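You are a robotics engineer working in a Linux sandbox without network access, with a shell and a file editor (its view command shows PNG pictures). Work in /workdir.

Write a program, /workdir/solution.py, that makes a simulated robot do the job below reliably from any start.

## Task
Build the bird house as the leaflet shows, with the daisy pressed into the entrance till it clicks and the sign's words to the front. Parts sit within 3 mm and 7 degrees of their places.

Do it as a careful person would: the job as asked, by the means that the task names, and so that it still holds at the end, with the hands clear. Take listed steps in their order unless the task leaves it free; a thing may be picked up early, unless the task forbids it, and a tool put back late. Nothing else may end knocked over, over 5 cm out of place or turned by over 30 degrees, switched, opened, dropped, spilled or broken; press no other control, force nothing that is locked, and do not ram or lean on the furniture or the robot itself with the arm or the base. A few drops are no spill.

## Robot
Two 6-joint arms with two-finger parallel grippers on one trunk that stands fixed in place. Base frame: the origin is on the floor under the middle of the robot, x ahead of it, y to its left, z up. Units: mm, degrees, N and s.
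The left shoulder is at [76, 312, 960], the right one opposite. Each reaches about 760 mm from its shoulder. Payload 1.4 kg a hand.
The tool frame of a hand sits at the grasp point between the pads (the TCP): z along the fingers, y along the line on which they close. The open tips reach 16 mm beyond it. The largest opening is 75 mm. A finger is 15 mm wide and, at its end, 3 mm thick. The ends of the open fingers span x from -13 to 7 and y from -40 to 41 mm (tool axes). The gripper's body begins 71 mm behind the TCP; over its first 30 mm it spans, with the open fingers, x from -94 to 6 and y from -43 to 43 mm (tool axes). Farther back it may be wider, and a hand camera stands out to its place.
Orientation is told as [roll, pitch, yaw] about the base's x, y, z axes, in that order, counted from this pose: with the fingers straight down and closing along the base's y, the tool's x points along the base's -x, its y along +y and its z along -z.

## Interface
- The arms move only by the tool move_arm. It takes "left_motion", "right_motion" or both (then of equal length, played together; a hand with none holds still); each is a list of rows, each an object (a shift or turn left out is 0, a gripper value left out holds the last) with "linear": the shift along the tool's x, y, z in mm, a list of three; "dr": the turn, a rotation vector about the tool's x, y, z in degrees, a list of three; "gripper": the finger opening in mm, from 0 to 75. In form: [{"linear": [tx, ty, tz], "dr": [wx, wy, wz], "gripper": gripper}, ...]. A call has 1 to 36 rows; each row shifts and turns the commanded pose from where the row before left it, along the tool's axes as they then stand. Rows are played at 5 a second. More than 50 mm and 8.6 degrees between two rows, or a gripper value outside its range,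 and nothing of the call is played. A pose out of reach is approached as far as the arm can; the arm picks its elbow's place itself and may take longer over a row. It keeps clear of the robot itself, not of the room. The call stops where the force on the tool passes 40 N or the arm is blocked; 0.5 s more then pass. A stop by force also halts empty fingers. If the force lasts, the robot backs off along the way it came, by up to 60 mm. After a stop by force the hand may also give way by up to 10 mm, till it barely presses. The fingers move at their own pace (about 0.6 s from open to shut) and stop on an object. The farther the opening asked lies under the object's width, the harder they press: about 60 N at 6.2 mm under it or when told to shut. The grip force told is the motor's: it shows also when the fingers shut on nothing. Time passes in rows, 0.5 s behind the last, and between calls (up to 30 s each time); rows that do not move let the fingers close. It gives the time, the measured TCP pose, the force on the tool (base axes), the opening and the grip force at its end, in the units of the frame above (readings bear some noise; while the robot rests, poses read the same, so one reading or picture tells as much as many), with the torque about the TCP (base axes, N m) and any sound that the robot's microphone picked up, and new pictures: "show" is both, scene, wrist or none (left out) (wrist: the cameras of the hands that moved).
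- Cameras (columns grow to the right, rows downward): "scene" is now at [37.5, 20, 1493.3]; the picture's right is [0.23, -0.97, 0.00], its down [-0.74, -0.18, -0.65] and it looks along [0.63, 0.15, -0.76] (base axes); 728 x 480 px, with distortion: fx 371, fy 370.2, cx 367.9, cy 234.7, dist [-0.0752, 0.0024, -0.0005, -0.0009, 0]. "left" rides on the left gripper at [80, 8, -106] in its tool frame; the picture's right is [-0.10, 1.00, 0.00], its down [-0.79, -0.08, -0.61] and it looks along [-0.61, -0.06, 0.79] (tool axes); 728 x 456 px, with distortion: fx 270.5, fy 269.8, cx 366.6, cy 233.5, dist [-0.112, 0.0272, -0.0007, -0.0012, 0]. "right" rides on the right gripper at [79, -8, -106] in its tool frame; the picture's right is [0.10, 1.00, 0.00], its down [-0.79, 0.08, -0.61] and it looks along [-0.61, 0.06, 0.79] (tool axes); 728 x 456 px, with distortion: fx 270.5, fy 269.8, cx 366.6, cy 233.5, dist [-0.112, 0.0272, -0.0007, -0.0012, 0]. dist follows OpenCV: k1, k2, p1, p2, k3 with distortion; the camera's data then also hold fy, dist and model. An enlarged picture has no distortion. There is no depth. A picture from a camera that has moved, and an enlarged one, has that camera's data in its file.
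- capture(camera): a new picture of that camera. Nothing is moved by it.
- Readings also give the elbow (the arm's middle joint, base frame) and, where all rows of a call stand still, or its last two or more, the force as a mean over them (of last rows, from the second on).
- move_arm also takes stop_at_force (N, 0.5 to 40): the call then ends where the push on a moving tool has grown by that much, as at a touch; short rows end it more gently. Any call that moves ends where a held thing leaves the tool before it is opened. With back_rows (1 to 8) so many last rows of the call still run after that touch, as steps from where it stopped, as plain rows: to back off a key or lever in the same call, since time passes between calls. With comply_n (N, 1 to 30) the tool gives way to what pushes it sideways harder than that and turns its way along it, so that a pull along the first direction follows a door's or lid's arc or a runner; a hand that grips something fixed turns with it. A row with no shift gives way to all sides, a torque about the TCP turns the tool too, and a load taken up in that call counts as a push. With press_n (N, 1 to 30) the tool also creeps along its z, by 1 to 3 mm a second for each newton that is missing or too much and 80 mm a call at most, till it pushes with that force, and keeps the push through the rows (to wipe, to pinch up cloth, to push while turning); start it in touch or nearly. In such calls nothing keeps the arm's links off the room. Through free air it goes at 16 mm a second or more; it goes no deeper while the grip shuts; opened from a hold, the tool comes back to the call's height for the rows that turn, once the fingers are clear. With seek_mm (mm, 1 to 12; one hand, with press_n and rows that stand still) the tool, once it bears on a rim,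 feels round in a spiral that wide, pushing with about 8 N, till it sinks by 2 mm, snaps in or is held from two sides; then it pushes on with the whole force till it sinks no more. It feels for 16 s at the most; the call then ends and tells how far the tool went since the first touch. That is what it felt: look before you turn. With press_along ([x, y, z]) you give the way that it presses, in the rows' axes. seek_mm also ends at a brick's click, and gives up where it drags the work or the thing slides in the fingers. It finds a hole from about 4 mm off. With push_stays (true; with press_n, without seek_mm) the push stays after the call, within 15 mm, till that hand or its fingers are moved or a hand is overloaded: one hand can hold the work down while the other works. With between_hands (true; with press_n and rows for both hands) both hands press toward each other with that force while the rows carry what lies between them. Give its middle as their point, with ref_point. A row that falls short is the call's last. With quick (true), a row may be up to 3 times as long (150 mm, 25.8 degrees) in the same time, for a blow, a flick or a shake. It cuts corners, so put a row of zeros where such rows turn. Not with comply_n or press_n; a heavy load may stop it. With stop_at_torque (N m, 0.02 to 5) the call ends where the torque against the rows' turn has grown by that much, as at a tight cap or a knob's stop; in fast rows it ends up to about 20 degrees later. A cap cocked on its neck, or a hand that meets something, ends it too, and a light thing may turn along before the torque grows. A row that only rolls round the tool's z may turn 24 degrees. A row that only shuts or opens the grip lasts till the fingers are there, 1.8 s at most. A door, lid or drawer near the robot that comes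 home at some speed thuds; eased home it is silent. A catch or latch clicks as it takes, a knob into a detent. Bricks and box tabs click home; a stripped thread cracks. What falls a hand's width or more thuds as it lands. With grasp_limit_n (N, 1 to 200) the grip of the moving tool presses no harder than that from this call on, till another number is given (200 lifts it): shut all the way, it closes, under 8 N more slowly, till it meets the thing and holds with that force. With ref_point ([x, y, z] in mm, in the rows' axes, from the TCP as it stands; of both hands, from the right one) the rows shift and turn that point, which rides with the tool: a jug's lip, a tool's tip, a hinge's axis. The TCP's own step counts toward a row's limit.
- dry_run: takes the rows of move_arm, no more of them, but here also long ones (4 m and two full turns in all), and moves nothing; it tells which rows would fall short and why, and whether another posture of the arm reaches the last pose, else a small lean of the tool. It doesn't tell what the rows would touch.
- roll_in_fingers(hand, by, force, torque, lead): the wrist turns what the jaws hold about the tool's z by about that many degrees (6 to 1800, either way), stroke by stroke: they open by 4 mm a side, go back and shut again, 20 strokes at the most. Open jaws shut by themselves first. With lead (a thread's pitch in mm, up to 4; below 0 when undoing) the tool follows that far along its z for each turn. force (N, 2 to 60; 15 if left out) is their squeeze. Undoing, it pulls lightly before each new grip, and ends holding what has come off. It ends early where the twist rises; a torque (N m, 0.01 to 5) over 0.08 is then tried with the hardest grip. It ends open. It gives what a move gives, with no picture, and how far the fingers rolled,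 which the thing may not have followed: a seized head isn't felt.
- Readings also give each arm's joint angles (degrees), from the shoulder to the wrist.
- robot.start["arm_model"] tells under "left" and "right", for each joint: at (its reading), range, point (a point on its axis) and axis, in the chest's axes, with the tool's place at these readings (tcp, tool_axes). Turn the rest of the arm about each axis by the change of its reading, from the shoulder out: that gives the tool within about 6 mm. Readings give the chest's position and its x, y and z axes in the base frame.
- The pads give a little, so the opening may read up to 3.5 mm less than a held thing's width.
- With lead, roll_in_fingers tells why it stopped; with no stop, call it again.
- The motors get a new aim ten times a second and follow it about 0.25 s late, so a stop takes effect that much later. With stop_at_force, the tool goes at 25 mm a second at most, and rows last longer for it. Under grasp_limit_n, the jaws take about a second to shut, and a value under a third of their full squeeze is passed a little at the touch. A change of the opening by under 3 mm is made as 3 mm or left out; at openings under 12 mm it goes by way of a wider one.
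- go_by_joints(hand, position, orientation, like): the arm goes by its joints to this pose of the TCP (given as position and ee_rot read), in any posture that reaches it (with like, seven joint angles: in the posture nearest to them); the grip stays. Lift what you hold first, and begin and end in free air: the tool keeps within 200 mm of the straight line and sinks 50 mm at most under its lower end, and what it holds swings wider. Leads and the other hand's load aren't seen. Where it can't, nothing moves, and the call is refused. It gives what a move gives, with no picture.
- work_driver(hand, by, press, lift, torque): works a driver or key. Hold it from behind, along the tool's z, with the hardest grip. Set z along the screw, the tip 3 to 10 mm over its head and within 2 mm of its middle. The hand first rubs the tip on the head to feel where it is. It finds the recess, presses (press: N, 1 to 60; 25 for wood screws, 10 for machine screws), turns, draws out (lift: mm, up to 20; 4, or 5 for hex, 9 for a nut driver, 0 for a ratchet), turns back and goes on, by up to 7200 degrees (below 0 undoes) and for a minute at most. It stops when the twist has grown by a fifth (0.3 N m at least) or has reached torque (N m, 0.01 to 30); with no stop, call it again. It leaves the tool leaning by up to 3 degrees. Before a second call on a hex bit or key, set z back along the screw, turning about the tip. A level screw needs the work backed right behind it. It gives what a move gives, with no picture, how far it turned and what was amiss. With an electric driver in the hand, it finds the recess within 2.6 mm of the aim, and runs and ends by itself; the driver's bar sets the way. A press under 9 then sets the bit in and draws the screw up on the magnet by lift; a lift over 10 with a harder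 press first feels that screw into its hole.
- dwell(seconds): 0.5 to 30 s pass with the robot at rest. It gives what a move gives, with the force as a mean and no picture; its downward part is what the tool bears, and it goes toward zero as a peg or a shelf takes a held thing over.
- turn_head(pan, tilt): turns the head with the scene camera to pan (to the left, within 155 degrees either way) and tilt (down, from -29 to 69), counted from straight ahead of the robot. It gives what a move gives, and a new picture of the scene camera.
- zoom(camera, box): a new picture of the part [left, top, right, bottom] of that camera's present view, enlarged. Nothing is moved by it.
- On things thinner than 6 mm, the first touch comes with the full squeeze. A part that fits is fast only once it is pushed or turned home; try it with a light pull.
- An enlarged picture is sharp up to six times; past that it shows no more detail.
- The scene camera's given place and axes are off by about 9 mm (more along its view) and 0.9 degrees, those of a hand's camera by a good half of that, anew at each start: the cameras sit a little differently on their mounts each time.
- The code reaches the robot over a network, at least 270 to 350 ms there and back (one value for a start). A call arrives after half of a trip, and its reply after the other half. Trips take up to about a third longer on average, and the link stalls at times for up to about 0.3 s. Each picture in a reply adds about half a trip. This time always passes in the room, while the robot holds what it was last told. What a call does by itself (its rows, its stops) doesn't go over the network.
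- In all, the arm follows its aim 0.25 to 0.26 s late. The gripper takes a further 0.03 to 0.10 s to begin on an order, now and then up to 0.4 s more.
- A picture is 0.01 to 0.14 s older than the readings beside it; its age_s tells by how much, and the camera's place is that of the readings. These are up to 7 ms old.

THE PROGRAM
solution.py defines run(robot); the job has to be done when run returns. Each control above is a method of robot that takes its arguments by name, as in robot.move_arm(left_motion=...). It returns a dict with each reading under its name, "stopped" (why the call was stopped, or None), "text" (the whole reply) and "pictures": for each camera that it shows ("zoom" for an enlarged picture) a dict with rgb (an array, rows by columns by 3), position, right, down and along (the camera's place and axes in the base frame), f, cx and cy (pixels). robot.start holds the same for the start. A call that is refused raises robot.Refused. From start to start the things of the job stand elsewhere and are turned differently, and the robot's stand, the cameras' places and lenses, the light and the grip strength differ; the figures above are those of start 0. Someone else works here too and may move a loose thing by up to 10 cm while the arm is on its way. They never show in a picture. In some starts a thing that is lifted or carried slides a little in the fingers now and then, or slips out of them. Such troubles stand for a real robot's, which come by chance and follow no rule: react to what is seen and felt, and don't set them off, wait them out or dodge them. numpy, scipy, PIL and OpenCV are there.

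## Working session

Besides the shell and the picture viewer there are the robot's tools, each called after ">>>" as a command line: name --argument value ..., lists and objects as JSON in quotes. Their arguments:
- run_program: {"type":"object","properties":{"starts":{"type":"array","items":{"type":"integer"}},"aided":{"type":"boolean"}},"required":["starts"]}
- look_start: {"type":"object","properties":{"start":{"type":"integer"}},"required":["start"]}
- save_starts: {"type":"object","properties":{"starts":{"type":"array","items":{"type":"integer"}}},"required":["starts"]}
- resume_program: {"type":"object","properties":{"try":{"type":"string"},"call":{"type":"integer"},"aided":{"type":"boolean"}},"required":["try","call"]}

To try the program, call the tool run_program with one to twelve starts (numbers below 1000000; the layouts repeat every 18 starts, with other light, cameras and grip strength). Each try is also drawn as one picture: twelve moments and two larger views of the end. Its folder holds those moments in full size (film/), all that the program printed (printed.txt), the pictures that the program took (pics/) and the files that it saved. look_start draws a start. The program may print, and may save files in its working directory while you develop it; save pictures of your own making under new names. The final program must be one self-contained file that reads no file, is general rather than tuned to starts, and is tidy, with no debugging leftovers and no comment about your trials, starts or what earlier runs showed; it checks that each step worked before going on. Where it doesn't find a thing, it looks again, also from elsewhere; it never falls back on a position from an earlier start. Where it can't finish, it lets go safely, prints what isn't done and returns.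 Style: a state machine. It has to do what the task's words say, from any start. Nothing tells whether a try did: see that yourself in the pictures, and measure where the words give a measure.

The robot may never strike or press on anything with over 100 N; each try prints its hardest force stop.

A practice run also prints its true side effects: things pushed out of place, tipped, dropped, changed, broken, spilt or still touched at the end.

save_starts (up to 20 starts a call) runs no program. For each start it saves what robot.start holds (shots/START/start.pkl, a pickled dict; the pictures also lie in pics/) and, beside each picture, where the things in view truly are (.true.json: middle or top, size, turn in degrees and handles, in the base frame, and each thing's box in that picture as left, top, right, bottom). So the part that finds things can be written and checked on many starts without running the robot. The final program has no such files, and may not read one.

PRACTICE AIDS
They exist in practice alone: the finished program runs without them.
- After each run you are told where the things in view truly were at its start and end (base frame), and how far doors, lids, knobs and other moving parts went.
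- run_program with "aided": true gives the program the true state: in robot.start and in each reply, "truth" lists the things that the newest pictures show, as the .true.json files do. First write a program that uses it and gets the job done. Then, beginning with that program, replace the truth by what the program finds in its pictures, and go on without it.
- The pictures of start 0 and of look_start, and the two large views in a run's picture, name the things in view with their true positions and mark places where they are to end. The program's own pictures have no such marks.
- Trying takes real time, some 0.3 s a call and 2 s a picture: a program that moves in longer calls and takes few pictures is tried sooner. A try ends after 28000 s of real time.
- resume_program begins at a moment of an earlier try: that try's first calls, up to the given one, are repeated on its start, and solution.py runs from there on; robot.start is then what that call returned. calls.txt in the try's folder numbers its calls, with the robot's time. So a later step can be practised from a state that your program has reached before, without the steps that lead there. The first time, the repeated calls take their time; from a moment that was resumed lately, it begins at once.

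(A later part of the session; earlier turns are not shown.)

View /workdir/dev/v.png

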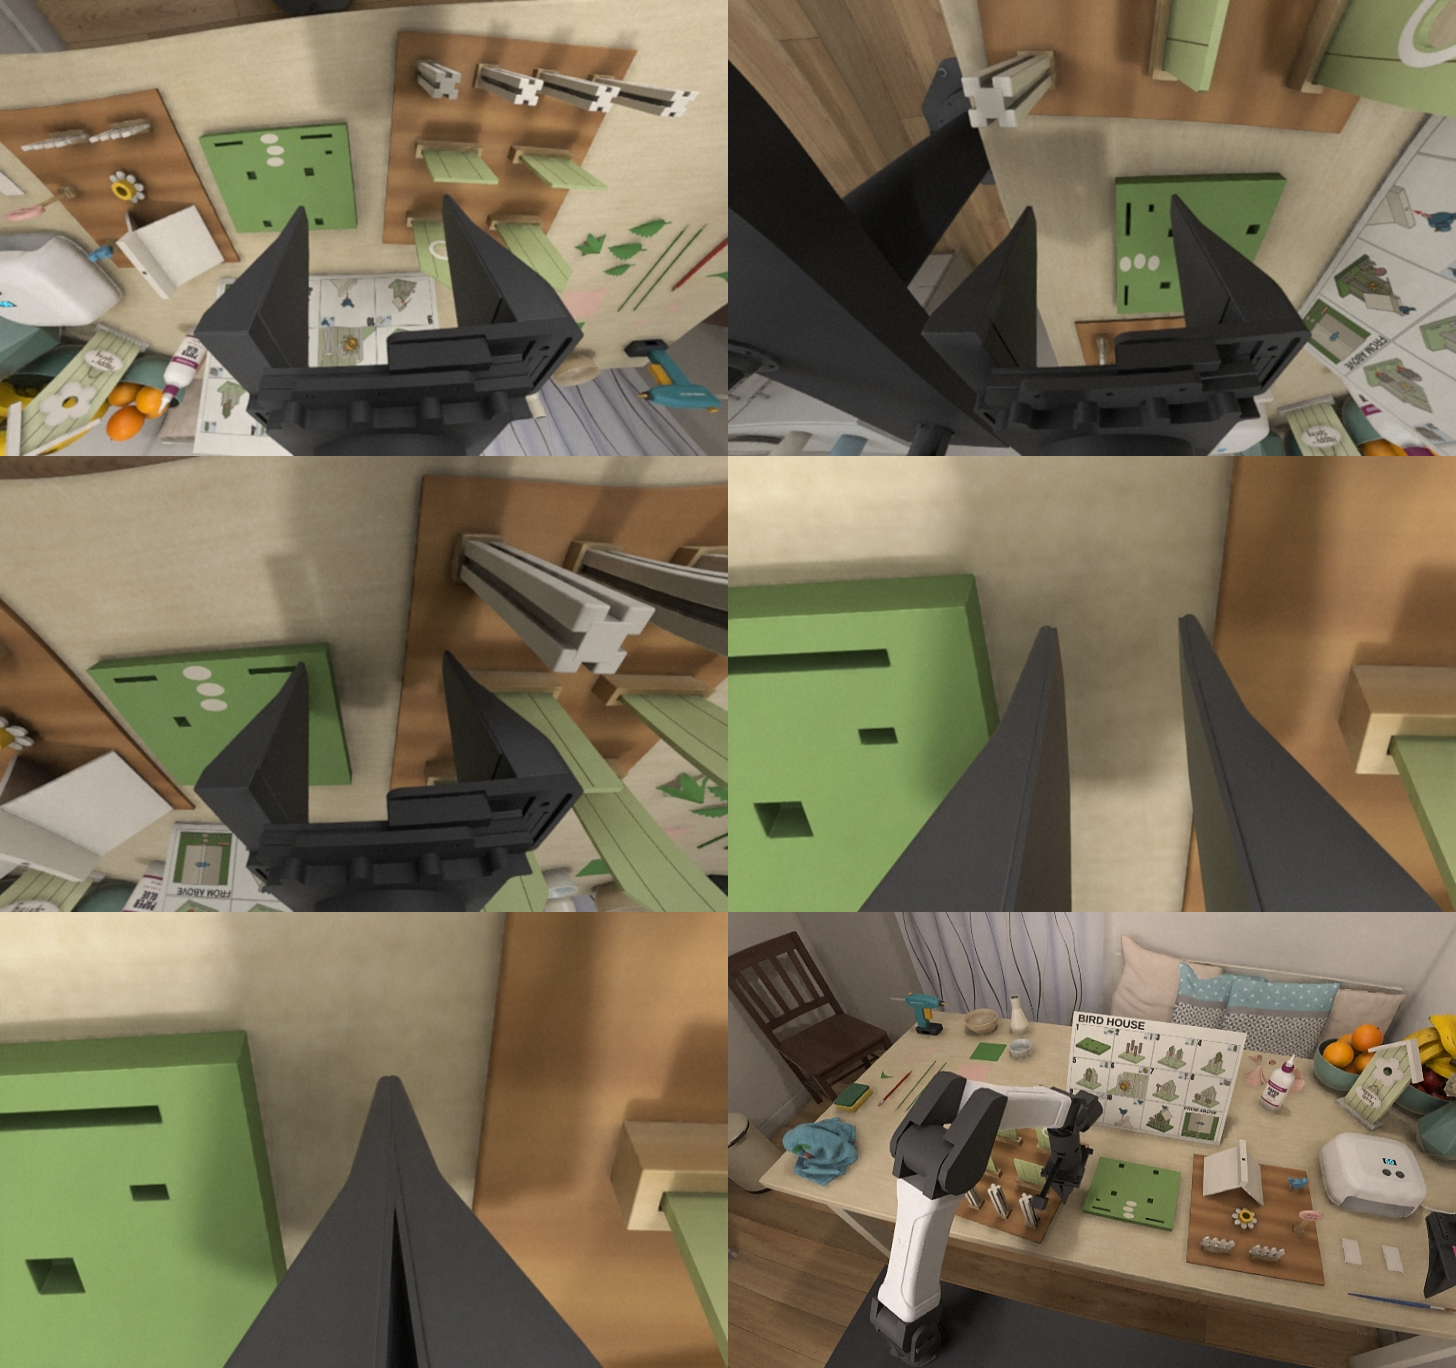

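```bash
mkdir -p /workdir/src && cd /workdir/src && cat > a_geometry.py <<'EOF'
import itertools

import cv2
import numpy as np
from scipy.spatial.transform import Rotation

X, Y, Z = np.eye(3)


# ---------------------------------------------------------------- poses (4 x 4 matrices, mm and degrees)

def frame(rotation=None, place=(0, 0, 0)):
    T = np.eye(4)
    if rotation is not None:
        T[:3, :3] = rotation
    T[:3, 3] = place
    return T


def shift(*v):
    return frame(None, np.ravel(v))


def turn(vector):
    """The pose that turns by a rotation vector."""
    return frame(cv2.Rodrigues(np.radians(np.asarray(vector, float)))[0])


def standing(x, y, z, yaw):
    return shift(x, y, z) @ turn(Z * yaw)


def inv(T):
    return frame(T[:3, :3].T, -T[:3, :3].T @ T[:3, 3])


def apply(T, points):
    return np.asarray(points, float) @ T[:3, :3].T + T[:3, 3]


def rotvec(T):
    return Rotation.from_matrix(T[:3, :3]).as_rotvec(degrees=True)


def yaw_of(T):
    return np.degrees(np.arctan2(T[1, 0], T[0, 0]))


def wrap(angle, period=360):
    return (angle + period / 2) % period - period / 2


def norm(v):
    return np.linalg.norm(v, axis=-1)


def unit(v):
    return v / np.maximum(norm(v), 1e-9)[..., None]


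def nudge(six):
    """The pose of a small shift (first three) and turn (last three)."""
    return shift(six[:3]) @ turn(six[3:])


def offset(A, B):
    """The shift and turn from A to B, in A's axes."""
    D = inv(A) @ B
    return np.r_[D[:3, 3], rotvec(D)]


def between(A, B, share):
    return A @ nudge(offset(A, B) * share)


def about(point, T):
    """The motion T, done about a point."""
    return shift(point) @ T @ shift(-np.asarray(point, float))


# ---------------------------------------------------------------- shapes

def rectangle(w, h, x=0.0, y=0.0):
    return np.array([(-1, -1), (1, -1), (1, 1), (-1, 1)]) * (w / 2, h / 2) + (x, y)


def oval(w, h, x=0.0, y=0.0, corners=32):
    a = np.arange(corners) * 2 * np.pi / corners
    return np.c_[np.cos(a) * w / 2 + x, np.sin(a) * h / 2 + y]


class Prism:
    """An outline (anticlockwise) drawn out along the z of its own pose; one with no depth is a flat mark."""

    def __init__(self, outline, low, high, pose=None):
        self.outline, self.low, self.high = np.asarray(outline, float), low, high
        self.pose = np.eye(4) if pose is None else pose
        self.back = inv(self.pose)

    def edges(self):
        """Rows of start, end and the normals of the two faces that meet there."""
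        a = self.outline
        b = np.roll(a, -1, 0)
        n = len(a)
        out = np.c_[unit((b - a)[:, ::-1] * (1, -1)), np.zeros(n)]
        up = np.tile(Z, (n, 1))
        a0, b0, a1, b1 = (np.c_[p, np.full(n, z)] for z in (self.low, self.high) for p in (a, b))
        rows = [(a1, b1, up, up)] if self.low == self.high else [
            (a1, b1, up, out), (a0, b0, -up, out), (a0, a1, out, np.roll(out, 1, 0))]
        rows = np.concatenate([np.stack(r, 1) for r in rows]) @ self.pose[:3, :3].T
        rows[:, :2] += self.pose[:3, 3]
        return rows

    def depth(self, points):
        """Roughly the distance of points from the surface, below 0 inside."""
        p = apply(self.back, points)
        a = self.outline
        e = np.roll(a, -1, 0) - a
        d = p[:, None, :2] - a
        t = np.clip((d * e).sum(2) / (e * e).sum(1), 0, 1)
        side = norm(d - t[..., None] * e).min(1) * np.where(self.holds(p[:, :2]), -1, 1)
        end = np.maximum(self.low - p[:, 2], p[:, 2] - self.high)
        return np.hypot(np.maximum(side, 0), np.maximum(end, 0)) + np.minimum(np.maximum(side, end), 0)

    def holds(self, p):
        a, b = self.outline, np.roll(self.outline, -1, 0)
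        spans = (a[:, 1] > p[:, 1:]) != (b[:, 1] > p[:, 1:])
        slope = (b[:, 0] - a[:, 0]) / (b[:, 1] - a[:, 1] + 1e-12)
        return (spans & (p[:, :1] < a[:, 0] + (p[:, 1:] - a[:, 1]) * slope)).sum(1) % 2 == 1

    def hides(self, eye, points):
        """Which points it hides from the eye."""
        eye, p = apply(self.back, eye), apply(self.back, points)
        ray = p - eye
        dz = np.where(np.abs(ray[:, 2]) < 1e-9, 1e-9, ray[:, 2])
        t = np.sort(np.c_[(self.low - eye[2]) / dz, (self.high - eye[2]) / dz], 1).clip(0, 1)
        near, far = (eye[:2] + ray[:, :2] * t[:, k:k + 1] for k in (0, 1))
        a = self.outline
        hit = (t[:, 1] > t[:, 0]) & (np.maximum(near, far) > a.min(0)).all(1)
        hit &= (np.minimum(near, far) < a.max(0)).all(1)
        if hit.any():
            near, way = near[hit], (far - near)[hit]
            e = np.roll(a, -1, 0) - a
            d = a - near[:, None]
            cross = way[:, :1] * e[:, 1] - way[:, 1:] * e[:, 0] + 1e-12
            s = (d[..., 0] * e[:, 1] - d[..., 1] * e[:, 0]) / cross
            u = (d[..., 0] * way[:, 1:] - d[..., 1] * way[:, :1]) / cross
            hit[hit] = ((s >= 0) & (s <= 1) & (u >= 0) & (u <= 1)).any(1) | self.holds(near)
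        return hit


def block(w, d, low, high, x=0.0, y=0.0):
    return Prism(rectangle(w, d, x, y), low, high)


UPRIGHT = turn(X * 90)


def slab(outline, thick, y=0.0):
    """An outline in x and z, with its thickness along y."""
    return Prism(outline, -y - thick / 2, -y + thick / 2, UPRIGHT)


def mark(outline, height, pose=None):
    return Prism(outline, height, height, pose)


class Shape:
    """A rigid thing: solid prisms and flat marks, with points spread along all its edges."""

    def __init__(self, solids, marks=(), spacing=3.0):
        self.solids = list(solids)
        rows = np.concatenate([p.edges() for p in self.solids + list(marks)])
        lengths = norm(rows[:, 1] - rows[:, 0])
        counts = np.maximum(1, np.round(lengths / spacing)).astype(int)
        edge = np.repeat(np.arange(len(rows)), counts)
        share = np.concatenate([(np.arange(n) + 0.5) / n for n in counts])
        a, b, n1, n2 = rows[edge].transpose(1, 0, 2)
        points = a + (b - a) * share[:, None]
        keep = np.ones(len(points), bool)
        for solid in self.solids:
            keep &= solid.depth(points + 0.05 * (n1 + n2)) > 0
        self.points, self.along = points[keep], unit(b - a)[keep]
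        self.normals = np.stack([n1, n2], 1)[keep]
        self.share = (lengths / counts / spacing)[edge][keep].clip(0, 1)
        bend = (n1 * n2).sum(1)[keep]
        self.rounded = (bend > 0.85) & (bend < 0.99999)
        self.middle = (self.points.min(0) + self.points.max(0)) / 2
        self.radius = norm(self.points - self.middle).max()

    def hides(self, pose, eye, points):
        back = inv(pose)
        eye, points = apply(back, eye), apply(back, points)
        hidden = np.zeros(len(points), bool)
        ray = unit(points - eye)
        near = norm(np.cross(ray, self.middle - eye)) < self.radius + 1
        if near.any():
            hidden[near] = np.any([solid.hides(eye, points[near]) for solid in self.solids], 0)
        return hidden

    def distance(self, pose, points):
        points = apply(inv(pose), points)
        return np.min([solid.depth(points) for solid in self.solids], 0)
EOF
cat > b_vision.py <<'EOF'


# ---------------------------------------------------------------- pictures and fitting shapes to them

class View:
    """One picture with its camera."""

    def __init__(self, picture):
        self.rgb = np.asarray(picture["rgb"])
        self.height, self.width = self.rgb.shape[:2]
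        axes = np.array([picture["right"], picture["down"], picture["along"]]).T
        self.pose = frame(Rotation.from_matrix(axes).as_matrix(), picture["position"])
        self.focal = np.array([picture["f"], picture.get("fy", picture["f"])])
        self.centre = np.array([picture["cx"], picture["cy"]])
        self.dist = np.array(picture.get("dist", [0.0] * 5), float)
        self.layers = {}

    def pixels(self, points):
        """Where points, given in the camera's axes, show."""
        depth = np.maximum(points[..., 2], 1.0)
        x, y = (points[..., 0] / depth).clip(-2.5, 2.5), (points[..., 1] / depth).clip(-2.5, 2.5)
        k1, k2, p1, p2, k3 = self.dist
        r2 = x * x + y * y
        gain = 1 + r2 * (k1 + r2 * (k2 + r2 * k3))
        u = x * gain + 2 * p1 * x * y + p2 * (r2 + 2 * x * x)
        v = y * gain + 2 * p2 * x * y + p1 * (r2 + 2 * y * y)
        return np.stack([u, v], -1) * self.focal + self.centre

    def project(self, points):
        return self.pixels(apply(inv(self.pose), points))

    def rays(self, pixels):
        """The lines of sight through pixels, in the base frame."""
        p = (np.asarray(pixels, float).reshape(-1, 1, 2) - self.centre) / self.focal
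        p = cv2.undistortPoints(p, np.eye(3), self.dist)[:, 0]
        return unit(np.c_[p, np.ones(len(p))]) @ self.pose[:3, :3].T

    def on_level(self, pixels, z):
        rays, eye = self.rays(pixels), self.pose[:3, 3]
        return eye + rays * ((z - eye[2]) / rays[:, 2])[:, None]

    def inside(self, pixels, margin=3):
        return ((pixels > margin) & (pixels < (self.width - 1 - margin, self.height - 1 - margin))).all(-1)

    def tones(self, blur):
        """Log brightness and two colour contrasts, so that an edge looks alike in any light."""
        if blur not in self.layers:
            r, g, b = cv2.split(np.log(cv2.GaussianBlur(self.rgb.astype(np.float32), (0, 0), blur) + 25))
            self.layers[blur] = cv2.merge([(r + g + b) / 3, 2.0 * (g - r), 1.2 * ((r + g) / 2 - b)])
        return self.layers[blur]

    def sample(self, image, pixels):
        shape = pixels.shape[:-1]
        flat = pixels.reshape(-1, 2).astype(np.float32)
        flat = np.pad(flat, ((0, -len(flat) % 512), (0, 0))).reshape(-1, 512, 2)
        values = cv2.remap(image, flat, None, cv2.INTER_LINEAR, borderMode=cv2.BORDER_REPLICATE)
        return values.reshape(-1, *image.shape[2:])[:int(np.prod(shape))].reshape(*shape, *image.shape[2:])


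class Outline:
    """The edge points of a shape that a view shows, with the way in which they move in it."""

    def __init__(self, view, shape, pose, cover=(), only=None):
        self.view = view
        local = inv(view.pose) @ pose
        eye = inv(local)[:3, 3]
        sight = unit(eye - shape.points)
        facing = (shape.normals * sight[:, None]).sum(2)
        keep = (facing.max(1) > 0.02) & ~(shape.rounded & (facing.min(1) > 0))
        keep &= norm(np.cross(sight, shape.along)) > 0.15
        seen = apply(local, shape.points)
        keep &= view.inside(view.pixels(seen)) & (seen[:, 2] > 20)
        if only is not None:
            keep &= only(shape.points)
        index = np.flatnonzero(keep)
        lifted = shape.points[index] + 0.12 * shape.normals[index].sum(1) + 0.3 * sight[index]
        shown = ~shape.hides(np.eye(4), eye, lifted)
        lifted = apply(pose, lifted)
        for other, other_pose in cover:
            shown &= ~other.hides(other_pose, view.pose[:3, 3], lifted)
        index = index[shown]
        self.index, self.points, self.share = index, shape.points[index], shape.share[index]
        self.along = shape.along[index]
        self.place(pose)

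    def place(self, pose):
        local = inv(self.view.pose) @ pose
        self.pixels = self.view.pixels(apply(local, self.points))
        self.tangent = unit(self.view.pixels(apply(local, self.points + 0.2 * self.along)) - self.pixels)
        self.normal = self.tangent[:, ::-1] * (1, -1)
        self.local = local

    def moves(self, pose):
        """How far each point moves across its edge when the shape goes to another pose."""
        pixels = self.view.pixels(apply(inv(self.view.pose) @ pose, self.points))
        return ((pixels - self.pixels) * self.normal).sum(1)

    def profile(self, reach, blur, step=1.0):
        """The strength of an edge at each distance across each point."""
        steps = np.arange(-round(reach / step) - 1, round(reach / step) + 2) * step
        across = self.pixels[:, None] + steps[:, None] * self.normal[:, None]
        image = self.view.tones(blur)
        tones = sum(self.view.sample(image, across + k * blur * self.tangent[:, None]) for k in (-2, 0, 2)) / 3
        strength = norm(tones[:, 2:] - tones[:, :-2]) / (2 * step) * np.hypot(blur, 0.9) * 2.5
        return steps[1:-1], strength * self.view.inside(across[:, 1:-1], 1)

    def match(self, reach, blur):
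        """For each point the distance to the likeliest edge, and how clear that edge is (0 to 1)."""
        step = max(0.5, blur / 2)
        steps, strength = self.profile(reach + step, blur, step)
        left, mid, right = strength[:, :-2], strength[:, 1:-1], strength[:, 2:]
        clear = mid ** 2 / (mid ** 2 + FAINT_EDGE ** 2)
        merit = ((mid >= left) & (mid > right)) * clear * mid ** 0.25 * np.exp(-(steps[1:-1] / reach) ** 2)
        rows, best = np.arange(len(mid)), merit.argmax(1)
        left, mid, right = left[rows, best], mid[rows, best], right[rows, best]
        fine = (0.5 * (left - right) / np.minimum(left - 2 * mid + right, -1e-9)).clip(-1, 1)
        return steps[1:-1][best] + fine * step, clear[rows, best] * (merit[rows, best] > 0)


FAINT_EDGE = 0.07


class Fit:
    """Fits unknowns so that shapes meet the edges in pictures.

    Each item is (view, shape, a function from the unknowns to the shape's pose, what may cover it, which points
    count). The spread tells how far each unknown may lie from zero.
    """

    def __init__(self, items, spread):
        self.items = [tuple(item) + ((), None)[len(item) - 3:] for item in items]
        self.spread = np.array(spread, float)
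        self.value = np.zeros(len(self.spread))
        self.support, self.doubt = 0.0, self.spread

    def outlines(self):
        found = [(Outline(view, shape, pose(self.value), cover, only), pose)
                 for view, shape, pose, cover, only in self.items]
        return [(outline, pose) for outline, pose in found if len(outline.points)]

    def slopes(self, outlines):
        steps = np.diag(np.minimum(self.spread, 1.0) * 0.02)
        return np.concatenate([np.array([outline.moves(pose(self.value + step)) / step.sum() for step in steps]).T
                               for outline, pose in outlines])

    def search(self, trials, blur):
        """Goes to that one of many changes of the unknowns at which most edges are met."""
        outlines = self.outlines()
        if not outlines:
            return self
        pick = slice(None, None, 1 + sum(len(o.points) for o, _ in outlines) // 500)
        moves = np.float32(self.slopes(outlines)[pick]) @ np.float32(trials).T / (blur / 2)
        reach = min(int(np.abs(moves).max()) + 1, 300)
        strength = np.concatenate([o.profile(reach * blur / 2, blur, blur / 2)[1] for o, _ in outlines])[pick]
        share = np.concatenate([o.share for o, _ in outlines])[pick]
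        clear = strength / (strength + 3 * FAINT_EDGE)
        clear = (clear - cv2.blur(clear, (21, 1))) * share[:, None]
        columns = (moves + reach + 0.5).astype(int).clip(0, 2 * reach)
        merit = np.take_along_axis(clear, columns, 1).sum(0) / share.sum()
        merit -= 0.002 * (((self.value + trials) / self.spread) ** 2).sum(1)
        self.value = self.value + trials[merit.argmax()]
        return self

    def refine(self, reaches=(8, 5, 3, 2, 2)):
        for reach in reaches:
            outlines = self.outlines()
            if not outlines:
                self.support = 0.0
                return self
            blur = 0.8 if reach < 4 else 1.4 if reach < 10 else 2.4
            gap, clear = np.concatenate([o.match(reach, blur) for o, _ in outlines], 1)
            share = np.concatenate([o.share for o, _ in outlines])
            slopes = self.slopes(outlines)
            change = np.zeros(len(self.value))
            for scale in reach * np.array([1.0, 0.6, 0.4, 0.3, 0.3]):
                rest = gap - slopes @ change
                weight = share * clear / (1 + (rest / scale) ** 2) ** 2 / (2 * scale) ** 2
                normal = slopes.T @ (slopes * weight[:, None]) + np.diag(self.spread ** -2)
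                change = np.linalg.solve(normal, slopes.T @ (weight * gap) - self.value / self.spread ** 2)
            self.value = self.value + change
            met = share * clear * (np.abs(gap - slopes @ change) < 1.0)
            self.support, self.count = met.sum() / share.sum(), met.sum()
            self.doubt = np.sqrt(np.diag(np.linalg.inv(normal)))
        return self


def grid(*axes):
    """All combinations of values; each axis is (half its range, its step), or None for zero alone."""
    ranges = [[0.0] if axis is None else np.arange(-round(axis[0] / axis[1]), round(axis[0] / axis[1]) + 1) * axis[1]
              for axis in axes]
    return np.stack(np.meshgrid(*ranges, indexing="ij"), -1).reshape(-1, len(axes))
EOF
cat > ../dev/dv.py <<'EOF'
import sys,glob,json,pickle,time
for f in sorted(glob.glob('/workdir/src/*.py')):
    exec(compile(open(f).read(),f,'exec'))
np.set_printoptions(precision=2,suppress=True,linewidth=170)
def load(p):
    p=p[:-4] if p.endswith('.png') else p
    d=json.load(open(p+'.json'));d['rgb']=cv2.imread(p+'.png')[...,::-1].copy();return View(d)
def draw(view,things,cover=(),s=1,im=None,color=(0,0,255)):
    if im is None: im=cv2.resize(view.rgb[...,::-1],None,fx=s,fy=s,interpolation=cv2.INTER_CUBIC)
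    for sh,T in things:
        o=Outline(view,sh,T,cover)
        for p in o.pixels:
            q=(p+.5)*s-.5
            cv2.circle(im,(int(q[0]*16),int(q[1]*16)),10,color,-1,cv2.LINE_AA,4)
    return im
def sheet(ims,cols=2,name='v',size=None):
    size=size or ims[0].shape[1::-1]
    ims=[cv2.resize(i,size,interpolation=cv2.INTER_AREA) for i in ims]
    ims+=[np.zeros_like(ims[0])]*(-len(ims)%cols)
    cv2.imwrite(f'/workdir/dev/{name}.png',np.vstack([np.hstack(ims[i:i+cols]) for i in range(0,len(ims),cols)]))
def start(i): return pickle.load(open(f'/workdir/shots/{i}/start.pkl','rb'))
def truth(i):
    out={}
    for cam in ('scene','left','right'):
        for th in json.load(open(f'/workdir/shots/{i}/pics/000_{cam}.true.json'))['things']:
            if th['centre'] not in [t['centre'] for t in out.get(th['name'],[])]: out.setdefault(th['name'],[]).append(th)
    return out
EOF
cat > c_parts.py <<'EOF'


# ---------------------------------------------------------------- the kit (each part: x to its right, y to its back)

POST_HOLES = [(42, 64), (-42, 64), (42, -20), (-42, -20)]
PLATE = Shape([block(200, 160, -16, 0)],
              [mark(rectangle(13, 13, x, y), 0) for x, y in POST_HOLES]
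              + [mark(rectangle(41, 5, x, -68), 0) for x in (-60, 60)] + [mark(rectangle(9, 5, -73.5, -46), 0)]
              + [mark(oval(24, 13, x, y, 20), 0) for x, y in ((2, -38), (-2, -54), (2, -70))])
EOF
cd ../dev && python3 - <<'EOF'
from dv import *
P=standing(487,36,766,-91)
ims=[]
for n in ('002_start0/pics/007_zoom','003_start0/pics/002_left','003_start0/pics/003_left','003_start0/pics/067_left'):
    v=load('/workdir/runs/'+n)
    C=v.pose
    t=time.time()
    f=Fit([(v,PLATE,lambda x:C@inv(nudge(x))@inv(C)@P)],[10,10,10,3,3,3])
    f.search(grid(None,None,None,(7,.3),(7,.3),(4,2)) if 'left' in n else grid(None,None,None,(2,.1),(2,.1),None),2.4).refine((12,8,5,3,2,2))
    print(n,f.value,f.support,f.doubt,time.time()-t)
    im=draw(v,[(PLATE,P)],color=(255,0,0))
    ims.append(draw(v,[(PLATE,f.items[0][2](f.value))],im=im))
sheet(ims)
EOF
```

```text
002_start0/pics/007_zoom [  3.48   2.27 -12.58  -0.21  -0.04   0.15] 0.9844876222868332 [1.88 1.3  0.43 0.08 0.12 0.05] 0.10374879837036133
003_start0/pics/002_left [-1.85  2.49 -4.27  0.7  -0.09 -1.26] 0.8754015160438853 [1.94 2.06 0.99 0.27 0.27 0.15] 0.1646730899810791
003_start0/pics/003_left [-0.49  3.51 -3.88  0.97 -0.05 -1.28] 0.8726160976916916 [0.82 1.03 0.72 0.18 0.17 0.1 ] 0.10072112083435059
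003_start0/pics/067_left [-2.73  7.28 -2.5   1.12 -0.62 -1.62] 0.6799973240940549 [1.58 1.23 1.11 0.22 0.32 0.16] 0.08709478378295898
```

View /workdir/dev/v.png

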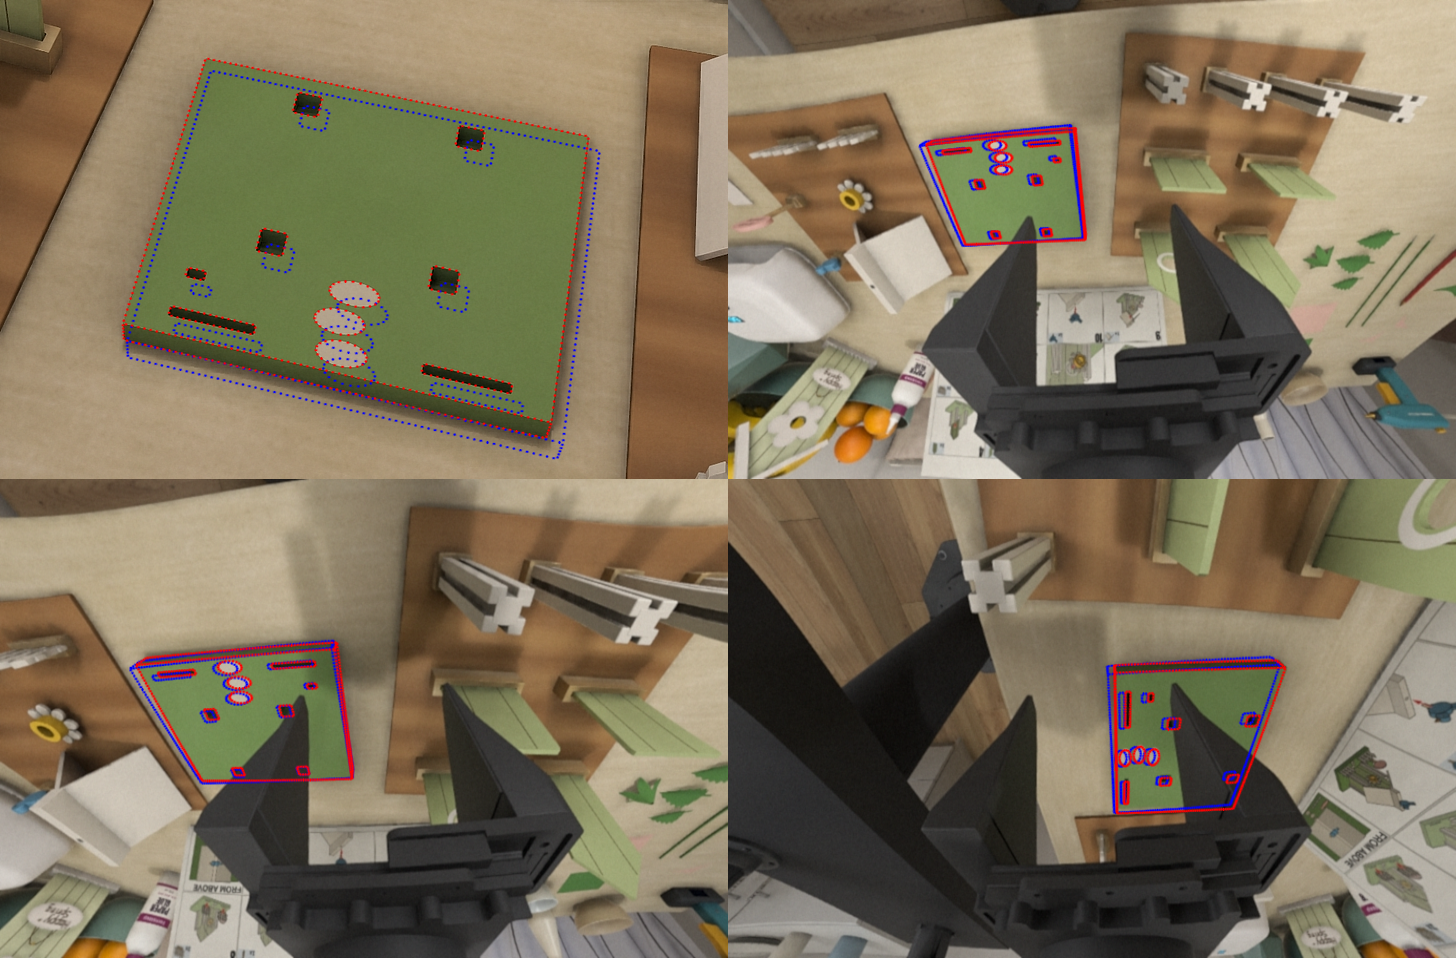

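```bash
cd /workdir/src && cat > d_arm.py <<'EOF'


# ---------------------------------------------------------------- arms

DOWN = frame(np.diag([-1.0, 1.0, -1.0]))
JOINTS = [0, 1, 3, 4, 5, 6]


def tool_pose(place, yaw=0.0, tilt=0.0):
    """The fingers point down, tilted about their closing line toward the heading yaw."""
    return standing(*place, yaw) @ turn(-Y * tilt) @ DOWN


class Chain:
    """The joints of one arm."""

    def __init__(self, model, chest):
        self.rest = np.array(model["at"])[JOINTS]
        self.range = np.array(model["range"])[JOINTS]
        self.points = np.array(model["point"])[JOINTS] + chest
        self.axes = unit(np.array(model["axis"])[JOINTS])
        self.tool = frame(Rotation.from_matrix(np.array(model["tool_axes"]).T).as_matrix(), model["tcp"] + chest)
        self.skews = np.array([np.cross(np.eye(3), axis) for axis in self.axes])
        self.squares = self.skews @ self.skews

    def forward(self, joints):
        """Tool poses, and the joints' points and axes, for rows of joint angles."""
        angles = np.radians(joints - self.rest)[..., None, None]
        turns = np.eye(3) + np.sin(angles) * self.skews + (1 - np.cos(angles)) * self.squares
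        links = np.tile(np.eye(4), (len(joints), 6, 1, 1))
        links[..., :3, :3] = turns
        links[..., :3, 3] = self.points - np.einsum("njab,jb->nja", turns, self.points)
        for k in range(1, 6):
            links[:, k] = links[:, k - 1] @ links[:, k]
        points = np.einsum("njab,jb->nja", links[..., :3, :3], self.points) + links[..., :3, 3]
        return links[:, 5] @ self.tool, points, np.einsum("njab,jb->nja", links[..., :3, :3], self.axes)

    def solve(self, poses):
        """Joint angles for tool poses, and for each the degrees left to the nearest end of a joint's way."""
        poses = np.array(poses).reshape(-1, 4, 4)
        side = self.axes[0, 2]
        away = poses[:, :3, 3] - self.points[0]
        heading = np.degrees(np.arctan2(away[:, 1], away[:, 0]))
        twist = wrap(np.degrees(np.arctan2(-poses[:, 0, 1], poses[:, 1, 1])) - heading)
        joints = np.tile([0.0, 50.0, 75.0, 35.0, 90.0, 0.0], (len(poses), 1))
        joints[:, 0], joints[:, 5] = side * heading, -side * twist
        for _ in range(16):
            tools, points, axes = self.forward(joints)
            miss = np.c_[poses[:, :3, 3] - tools[:, :3, 3],
                         200 * Rotation.from_matrix(poses[:, :3, :3] @ tools[:, :3, :3].swapaxes(1, 2)).as_rotvec()]
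            if norm(miss).max() < 0.05:
                break
            slopes = np.concatenate([np.cross(axes, tools[:, None, :3, 3] - points), 200 * axes], 2)
            step = np.degrees(np.linalg.solve(slopes @ slopes.swapaxes(1, 2) + 40 * np.eye(6),
                                              slopes @ miss[..., None]))[..., 0]
            joints += step * np.minimum(1, 25 / (np.abs(step).max(1, keepdims=True) + 1e-9))
        room = np.minimum(joints - self.range[:, 0], self.range[:, 1] - joints).min(1)
        room = np.minimum(room, (joints[:, 2] - 15) / 2)
        return joints, np.where(norm(miss) < 1, room, -20 - norm(miss))
EOF
cat > ../dev/ex.py <<'EOF'

import pickle, time
np.set_printoptions(precision=2,suppress=True,linewidth=170)
def read_pose(r,h):
    return frame(Rotation.from_euler('xyz',r[h+'_ee_rot'],degrees=True).as_matrix(),r[h+'_position'])@DOWN
def rows_to(A,B,step=30,ang=7,n=None):
    o=offset(A,B);d=B[:3,3]-A[:3,3]
    n=n or int(max(1,np.ceil(norm(d)/step),np.ceil(norm(o[3:])/ang)))
    rows=[];R=A[:3,:3]
    for i in range(n):
        rows.append({'linear':(R.T@d/n).tolist(),'dr':(o[3:]/n).tolist()});R=R@turn(o[3:]/n)[:3,:3]
    return rows
class Ex:
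    def __init__(s,robot):
        s.robot=robot;s.r=robot.start;s.log=[];s.truth={}
        for t in robot.start.get('truth',[]): s.truth.setdefault(t['name'],[]).append(t)
    def pose(s,h): return read_pose(s.r,h)
    def keep(s,tag,r):
        s.log.append((tag,{k:v for k,v in r.items()}))
    def go(s,h,B,tag='',step=30,grip=None,**kw):
        rows=rows_to(s.pose(h),B,step)
        if grip is not None: rows[0]['gripper']=grip
        s.r=r=s.robot.move_arm(**{h+'_motion':rows[:36]},**kw)
        M=s.pose(h)
        extra=[l for l in r['text'].split('\n') if not l.startswith(('left_','right_','chest','head','time_s')) and 'joints allow' not in l]
        print(tag,h,'t',r['time_s'],'goal',B[:3,3],'err',M[:3,3]-B[:3,3],rotvec(M@inv(B)),'F',r[h+'_force'],'gap',r[h+'_finger_gap'],r['stopped'],extra)
        s.keep(tag,r);return r
    def grip(s,h,g,**kw):
        s.r=r=s.robot.move_arm(**{h+'_motion':[{'gripper':g}]},**kw);print('grip',r[h+'_finger_gap'],r[h+'_grip_force'],r[h+'_force']);return r
    def zoom(s,cam,p,w,view,tag=''):
        u=view.project(np.array(p,float));hh=w*0.33
        r=s.robot.zoom(camera=cam,box=[int(u[0]-w/2),int(u[1]-hh),int(u[0]+w/2),int(u[1]+hh)]);s.keep(tag,r);return r
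    def save(s):
        s.keep('start',s.robot.start)
        pickle.dump(s.log,open('log.pkl','wb'))
EOF
cd .. && cat src/*.py dev/ex.py - > solution.py <<'EOF'
def run(robot):
    e=Ex(robot)
    P=np.array(e.truth['lawn plate'][0]['centre'])
    e.go('left',tool_pose([250,480,1000],20,0));e.go('right',tool_pose([250,-480,1000],-20,0))
    r=robot.turn_head(pan=0,tilt=55);e.keep('head',r);sv=View(r['pictures']['scene'])
    for t in r['truth']:
        if t['name'] not in ('art brush',) and 'board' not in t['name']:
            e.zoom('scene',t['centre'],120,sv,'part '+t['name'])
    rng=np.random.default_rng(1)
    for h,sg in (('left',-1),('right',1)):
        ch=Chain(robot.start['arm_model'][h],np.array(robot.start['chest position']))
        e.go(h,tool_pose([330,-sg*250,1010],sg*20,15))
        k=0
        while k<22:
            G=tool_pose(P+[rng.uniform(-90,30),-sg*rng.uniform(-30,90),rng.uniform(130,230)],sg*rng.uniform(-30,100),rng.uniform(-10,40))
            path=[between(e.pose(h),G,a) for a in np.linspace(0.1,1,10)]
            cam=apply(G,[80,0,-106])
            if ch.solve(path)[1].min()<3 or cam[2]<980: continue
            c=apply(inv(G),P)-[80,0,-106]
            if np.degrees(np.arccos(unit(c)@unit(np.array([-.3,0,.95]))))>22: continue
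            e.go(h,G,'cal '+h,show='wrist');k+=1
        e.go(h,tool_pose([330,-sg*250,1010],sg*20,15))
        e.go(h,tool_pose([250,-sg*480,1000],-sg*20,0))
    # push test
    h='right';yaw=e.truth['lawn plate'][0]['yaw']
    PT=standing(P[0],P[1],766,yaw)
    e.go(h,tool_pose([330,-250,1010],20,15),grip=0)
    p=apply(PT,[-30,-100,0])
    e.go(h,tool_pose(p+[0,0,120],0,10))
    e.go(h,tool_pose(p+[0,0,30],0,10))
    e.go(h,tool_pose(p+[0,0,10],0,10),show='both')
    for k in range(8):
        e.go(h,shift(6,0,0)@e.pose(h),step=2,stop_at_force=25)
    e.go(h,shift(-10,0,80)@e.pose(h),show='both')
    e.save()
EOF
```

```text
(no output)
```

>>> run_program --starts '[0,4]' --aided true

```text
start 0: the program ran to its end; ended at 159 s after 81 calls; force stops 0; side effects: none; picture: runs/004_start0/film.png
truly, at the start (base frame, mm): lawn plate middle [487.0, 36.0, 758.0], turned -91.0 degrees; corner post middle [377.0, 444.0, 812.0], turned -96.0 degrees; corner post middle [370.0, 374.0, 812.0], turned -96.0 degrees; corner post middle [362.0, 304.0, 812.0], turned -96.0 degrees; corner post middle [355.0, 235.0, 812.0], turned -96.0 degrees; side wall middle [462.0, 395.0, 806.0], turned -96.0 degrees; side wall middle [449.0, 265.0, 806.0], turned -96.0 degrees; plain gable middle [572.0, 384.0, 833.0], turned -96.0 degrees; entrance gable middle [558.0, 254.0, 833.0], turned -96.0 degrees; pitched roof middle [573.0, -189.0, 802.0], turned -89.0 degrees; picket fence middle [382.0, -154.0, 782.0], turned -89.0 degrees; picket fence middle [385.0, -254.0, 782.0], turned -89.0 degrees; garden sign middle [467.0, -332.0, 800.0], turned -89.0 degrees; wooden bird middle [582.0, -333.0, 779.0], turned -89.0 degrees; daisy ring middle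 [467.0, -214.0, 768.0], turned -94.0 degrees; art brush middle [340.0, -540.0, 755.0], turned -90.0 degrees
truly, at the end (base frame, mm): lawn plate middle [504.0, 34.0, 758.0], turned -95.0 degrees; corner post middle [377.0, 444.0, 812.0], turned -96.0 degrees; corner post middle [370.0, 374.0, 812.0], turned -96.0 degrees; corner post middle [362.0, 304.0, 812.0], turned -96.0 degrees; corner post middle [355.0, 235.0, 812.0], turned -96.0 degrees; side wall middle [462.0, 395.0, 806.0], turned -96.0 degrees; side wall middle [449.0, 265.0, 806.0], turned -96.0 degrees; plain gable middle [572.0, 384.0, 833.0], turned -96.0 degrees; entrance gable middle [558.0, 254.0, 833.0], turned -96.0 degrees; pitched roof middle [573.0, -189.0, 802.0], turned -89.0 degrees; picket fence middle [382.0, -154.0, 782.0], turned -89.0 degrees; picket fence middle [385.0, -254.0, 782.0], turned -89.0 degrees; garden sign middle [467.0, -332.0, 800.0], turned -89.0 degrees; wooden bird middle [582.0, -333.0, 779.0], turned -89.0 degrees; daisy ring middle [467.0, -214.0, 768.0], turned -94.0 degrees; wall board middle [475.0, 328.0, 763.0], turned -96.0 degrees
 -21.06 936.38] err [ 1.26 -0.94 -0.78] [-0.3  -0.01  0.03] F [-4.0, -3.6, -1.6] gap 74.9 None []
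cal right right t 121.1 goal [437.43 -16.72 909.84] err [-1.23  1.72  1.36] [0.4  0.02 0.69] F [0.2, 1.1, 1.2] gap 74.9 None []
cal right right t 123.3 goal [416.52  24.29 896.28] err [ 1.48 -2.49 -0.18] [-0.08 -0.06 -0.48] F [-4.1, -3.8, -1.8] gap 74.9 None []
cal right right t 125.8 goal [464.5  -42.7  974.16] err [-0.8   2.3  -3.46] [-0.25  0.    0.08] F [2.0, 1.8, 1.1] gap 74.9 None []
cal right right t 128.9 goal [423.27  -5.94 940.99] err [ 1.03 -1.36  2.31] [ 0.08 -0.16 -0.13] F [3.2, 1.6, 0.7] gap 74.9 None []
cal right right t 130.7 goal [491.92 -53.83 935.57] err [-0.32  1.53  1.43] [0.18 0.1  0.31] F [-6.5, -3.7, -2.1] gap 74.9 None []
 right t 133.5 goal [ 330. -250. 1010.] err [ 0.9  1.5 -0.4] [-0.4  -0.04 -0.  ] F [3.6, 1.5, 2.2] gap 74.9 None []
 right t 136.1 goal [ 250. -480. 1000.] err [-1.7 -1.1 -0.4] [0. 0. 0.] F [-2.7, 3.3, -2.3] gap 74.9 None []
 right t 138.8 goal [ 330. -250. 1010.] err [-0.5 -0.4 -1.5] [0.09 0.03 0.03] F [2.7, -0.8, 2.0] gap 0.0 None []
 right t 142.2 goal [387.54  67.74 886.  ] err [ 1.96 -1.04  3.3 ] [ 0.2  -0.1  -0.07] F [4.9, 4.6, 1.4] gap 0.0 None []
 right t 143.8 goal [387.54  67.74 796.  ] err [-0.64  0.26  0.2 ] [ 0.1  -0.2   0.02] F [-2.5, -3.8, 1.3] gap 0.0 None []
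 right t 144.9 goal [387.54  67.74 776.  ] err [-0.74 -0.74 -1.4 ] [-0.39  0.4  -0.07] F [-2.6, -3.0, 1.3] gap 0.0 None []
 right t 146.7 goal [392.8  67.  774.6] err [0.  2.3 0.3] [ 0.2  -0.3   0.03] F [-1.7, -2.4, 0.5] gap 0.0 None []
 right t 148.1 goal [398.8  69.3 774.9] err [-2.4 -0.4  0. ] [-0.2   0.4   0.07] F [-2.7, -1.9, -0.5] gap 0.0 None []
 right t 149.5 goal [402.4  68.9 774.9] err [-5.3  0.   0.5] [-0.2   0.9   0.27] F [-2.9, -1.6, 0.6] gap 0.0 None []
 right t 150.9 goal [403.1  68.9 775.4] err [-4.1  0.   0.6] [-0.01  1.    0.2 ] F [-5.1, -3.6, 0.0] gap 0.0 None []
 right t 152.4 goal [405.   68.9 776. ] err [-1.1  0.7  1.8] [-0.   0.2  0.1] F [-3.8, -0.9, 1.1] gap 0.0 None []
 right t 153.8 goal [409.9  69.6 777.8] err [-1.8  0.6  1.3] [0.1  0.3  0.11] F [-7.7, -6.7, 2.3] gap 0.0 None []
 right t 155.4 goal [414.1  70.2 779.1] err [-0.4  0.1  0.5] [ 0.1   0.2  -0.09] F [-8.4, -5.8, 2.5] gap 0.0 None []
 right t 156.9 goal [419.7  70.3 779.6] err [-0.5  0.2  0.1] [-0.   0.1  0. ] F [-5.0, -1.2, 2.0] gap 0.0 None []
 right t 158.3 goal [409.2  70.5 859.7] err [10.5 -3.4 -7.1] [ 0.22 -2.6  -0.57] F [-1.4, -2.5, 1.3] gap 0.0 None []

start 4: the program ran to its end; ended at 171 s after 82 calls; force stops 0; side effects: none; picture: runs/004_start4/film.png
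truly, at the start (base frame, mm): lawn plate middle [410.0, 16.0, 758.0], turned -88.0 degrees; corner post middle [288.0, 426.0, 812.0], turned -93.0 degrees; corner post middle [285.0, 356.0, 812.0], turned -93.0 degrees; corner post middle [282.0, 287.0, 812.0], turned -93.0 degrees; corner post middle [278.0, 217.0, 812.0], turned -93.0 degrees; side wall middle [376.0, 382.0, 806.0], turned -93.0 degrees; side wall middle [370.0, 252.0, 806.0], turned -93.0 degrees; plain gable middle [486.0, 377.0, 833.0], turned -93.0 degrees; entrance gable middle [480.0, 247.0, 833.0], turned -93.0 degrees; pitched roof middle [486.0, -233.0, 802.0], turned -91.0 degrees; picket fence middle [297.0, -188.0, 782.0], turned -91.0 degrees; picket fence middle [295.0, -288.0, 782.0], turned -91.0 degrees; garden sign middle [373.0, -370.0, 800.0], turned -91.0 degrees; wooden bird middle [538.0, -393.0, 778.0], turned -162.0 degrees; daisy ring middle [354.0, -225.0, 768.0], turned -152.0 degrees; roof board middle [405.0, -276.0, 759.0], turned -91.0 degrees
truly, at the end (base frame, mm): lawn plate middle [432.0, 15.0, 758.0], turned -90.0 degrees; corner post middle [288.0, 426.0, 812.0], turned -93.0 degrees; corner post middle [285.0, 356.0, 812.0], turned -93.0 degrees; corner post middle [282.0, 287.0, 812.0], turned -93.0 degrees; corner post middle [278.0, 217.0, 812.0], turned -93.0 degrees; side wall middle [376.0, 382.0, 806.0], turned -93.0 degrees; side wall middle [370.0, 252.0, 806.0], turned -93.0 degrees; plain gable middle [486.0, 377.0, 833.0], turned -93.0 degrees; entrance gable middle [480.0, 247.0, 833.0], turned -93.0 degrees; pitched roof middle [486.0, -233.0, 802.0], turned -91.0 degrees; picket fence middle [297.0, -188.0, 782.0], turned -91.0 degrees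; picket fence middle [295.0, -288.0, 782.0], turned -91.0 degrees; garden sign middle [373.0, -370.0, 800.0], turned -91.0 degrees; wooden bird middle [538.0, -393.0, 778.0], turned -162.0 degrees; daisy ring middle [354.0, -225.0, 768.0], turned -152.0 degrees; wall board middle [393.0, 316.0, 763.0], turned -93.0 degrees
6.27 -21.26 950.03] err [-0.87  1.86 -0.13] [-0.12  0.36  0.28] F [-3.3, -2.6, -0.8] gap 74.9 None []
cal right right t 136.0 goal [327.01 -30.8  892.65] err [-1.01 -1.6  -0.35] [-0.59  0.12  0.07] F [3.9, 3.1, -0.8] gap 74.9 None []
cal right right t 137.8 goal [352.61 -23.16 968.54] err [ 0.59 -2.54  0.76] [ 0.5 -0.  -0.8] F [-5.8, -4.0, -3.1] gap 74.9 None []
cal right right t 139.5 goal [341.34 -29.23 907.67] err [ 1.06  0.23 -1.77] [0.09 0.2  0.37] F [2.1, 2.2, 1.1] gap 74.9 None []
cal right right t 141.2 goal [382.67 -11.48 942.11] err [-0.57 -0.72 -2.31] [-0.44  0.05 -0.05] F [2.7, 3.4, 0.5] gap 74.9 None []
cal right right t 143.3 goal [353.34 -63.52 939.52] err [0.06 2.32 2.98] [ 0.21 -0.66 -0.08] F [-3.1, -1.9, -0.7] gap 74.9 None []
 right t 145.7 goal [ 330. -250. 1010.] err [ 2.4 -0.3  1.7] [-0.1   0.28  0.1 ] F [2.4, 1.4, 2.2] gap 74.9 None []
 right t 148.4 goal [ 250. -480. 1000.] err [-2.   1.1 -2.1] [ 0.03 -0.22 -0.1 ] F [0.4, 0.1, 0.2] gap 74.9 None []
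 right t 151.1 goal [ 330. -250. 1010.] err [-0.9 -0.4 -1.6] [0.48 0.39 0.05] F [0.8, -0.2, 0.7] gap 0.0 None []
 right t 154.1 goal [309.01  42.49 886.  ] err [ 1.79 -2.39  1.6 ] [ 0.  -0.4  0.4] F [-3.1, -4.3, -0.7] gap 0.0 None []
 right t 155.8 goal [309.01  42.49 796.  ] err [-0.41 -0.09 -0.1 ] [ 0.1   0.1  -0.18] F [0.6, -0.2, 1.8] gap 0.0 None []
 right t 156.9 goal [309.01  42.49 776.  ] err [0.59 0.31 2.  ] [-0.2   0.1  -0.23] F [-0.5, -1.3, 3.4] gap 0.0 None []
 right t 158.7 goal [315.6  42.8 778. ] err [-4.8 -0.7 -0.1] [-0.39  0.3   0.23] F [-2.2, -1.3, 0.6] gap 0.0 None []
 right t 160.2 goal [316.8  42.1 777.9] err [-5.3 -0.2  0. ] [-0.5   0.9   0.12] F [-3.1, -2.1, 1.8] gap 0.0 None []
 right t 161.7 goal [317.5  41.9 777.9] err [-4.9 -0.6 -0.2] [-0.01  1.2   0.3 ] F [-3.5, -0.8, 1.6] gap 0.0 None []
 right t 163.1 goal [318.6  41.3 777.7] err [-1.6  0.1  1.6] [0.2  0.3  0.03] F [-3.9, -1.2, 1.9] gap 0.0 None []
 right t 164.6 goal [323.   41.4 779.3] err [-2.8  0.1  0.8] [-0.1   0.5   0.09] F [-3.9, -1.6, 1.6] gap 0.0 None []
 right t 166.1 goal [326.2  41.5 780.1] err [0.1 0.  0.5] [-0.   0.1 -0. ] F [-7.5, -4.2, 4.1] gap 0.0 None []
 right t 167.6 goal [332.3  41.5 780.6] err [-0.8 -0.1  0.5] [-0.   0.2  0.1] F [-3.4, -0.4, 2.1] gap 0.0 None []
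 right t 169.1 goal [337.5  41.4 781.1] err [ 0.1 -0.6 -0.2] [-0.   0.  -0.1] F [-7.0, -4.1, 4.0] gap 0.0 None []
 right t 170.6 goal [327.6  40.8 860.9] err [12.3  0.2 -7.3] [ 0.61 -3.1  -0.82] F [1.2, 0.6, -0.8] gap 0.0 None []
```

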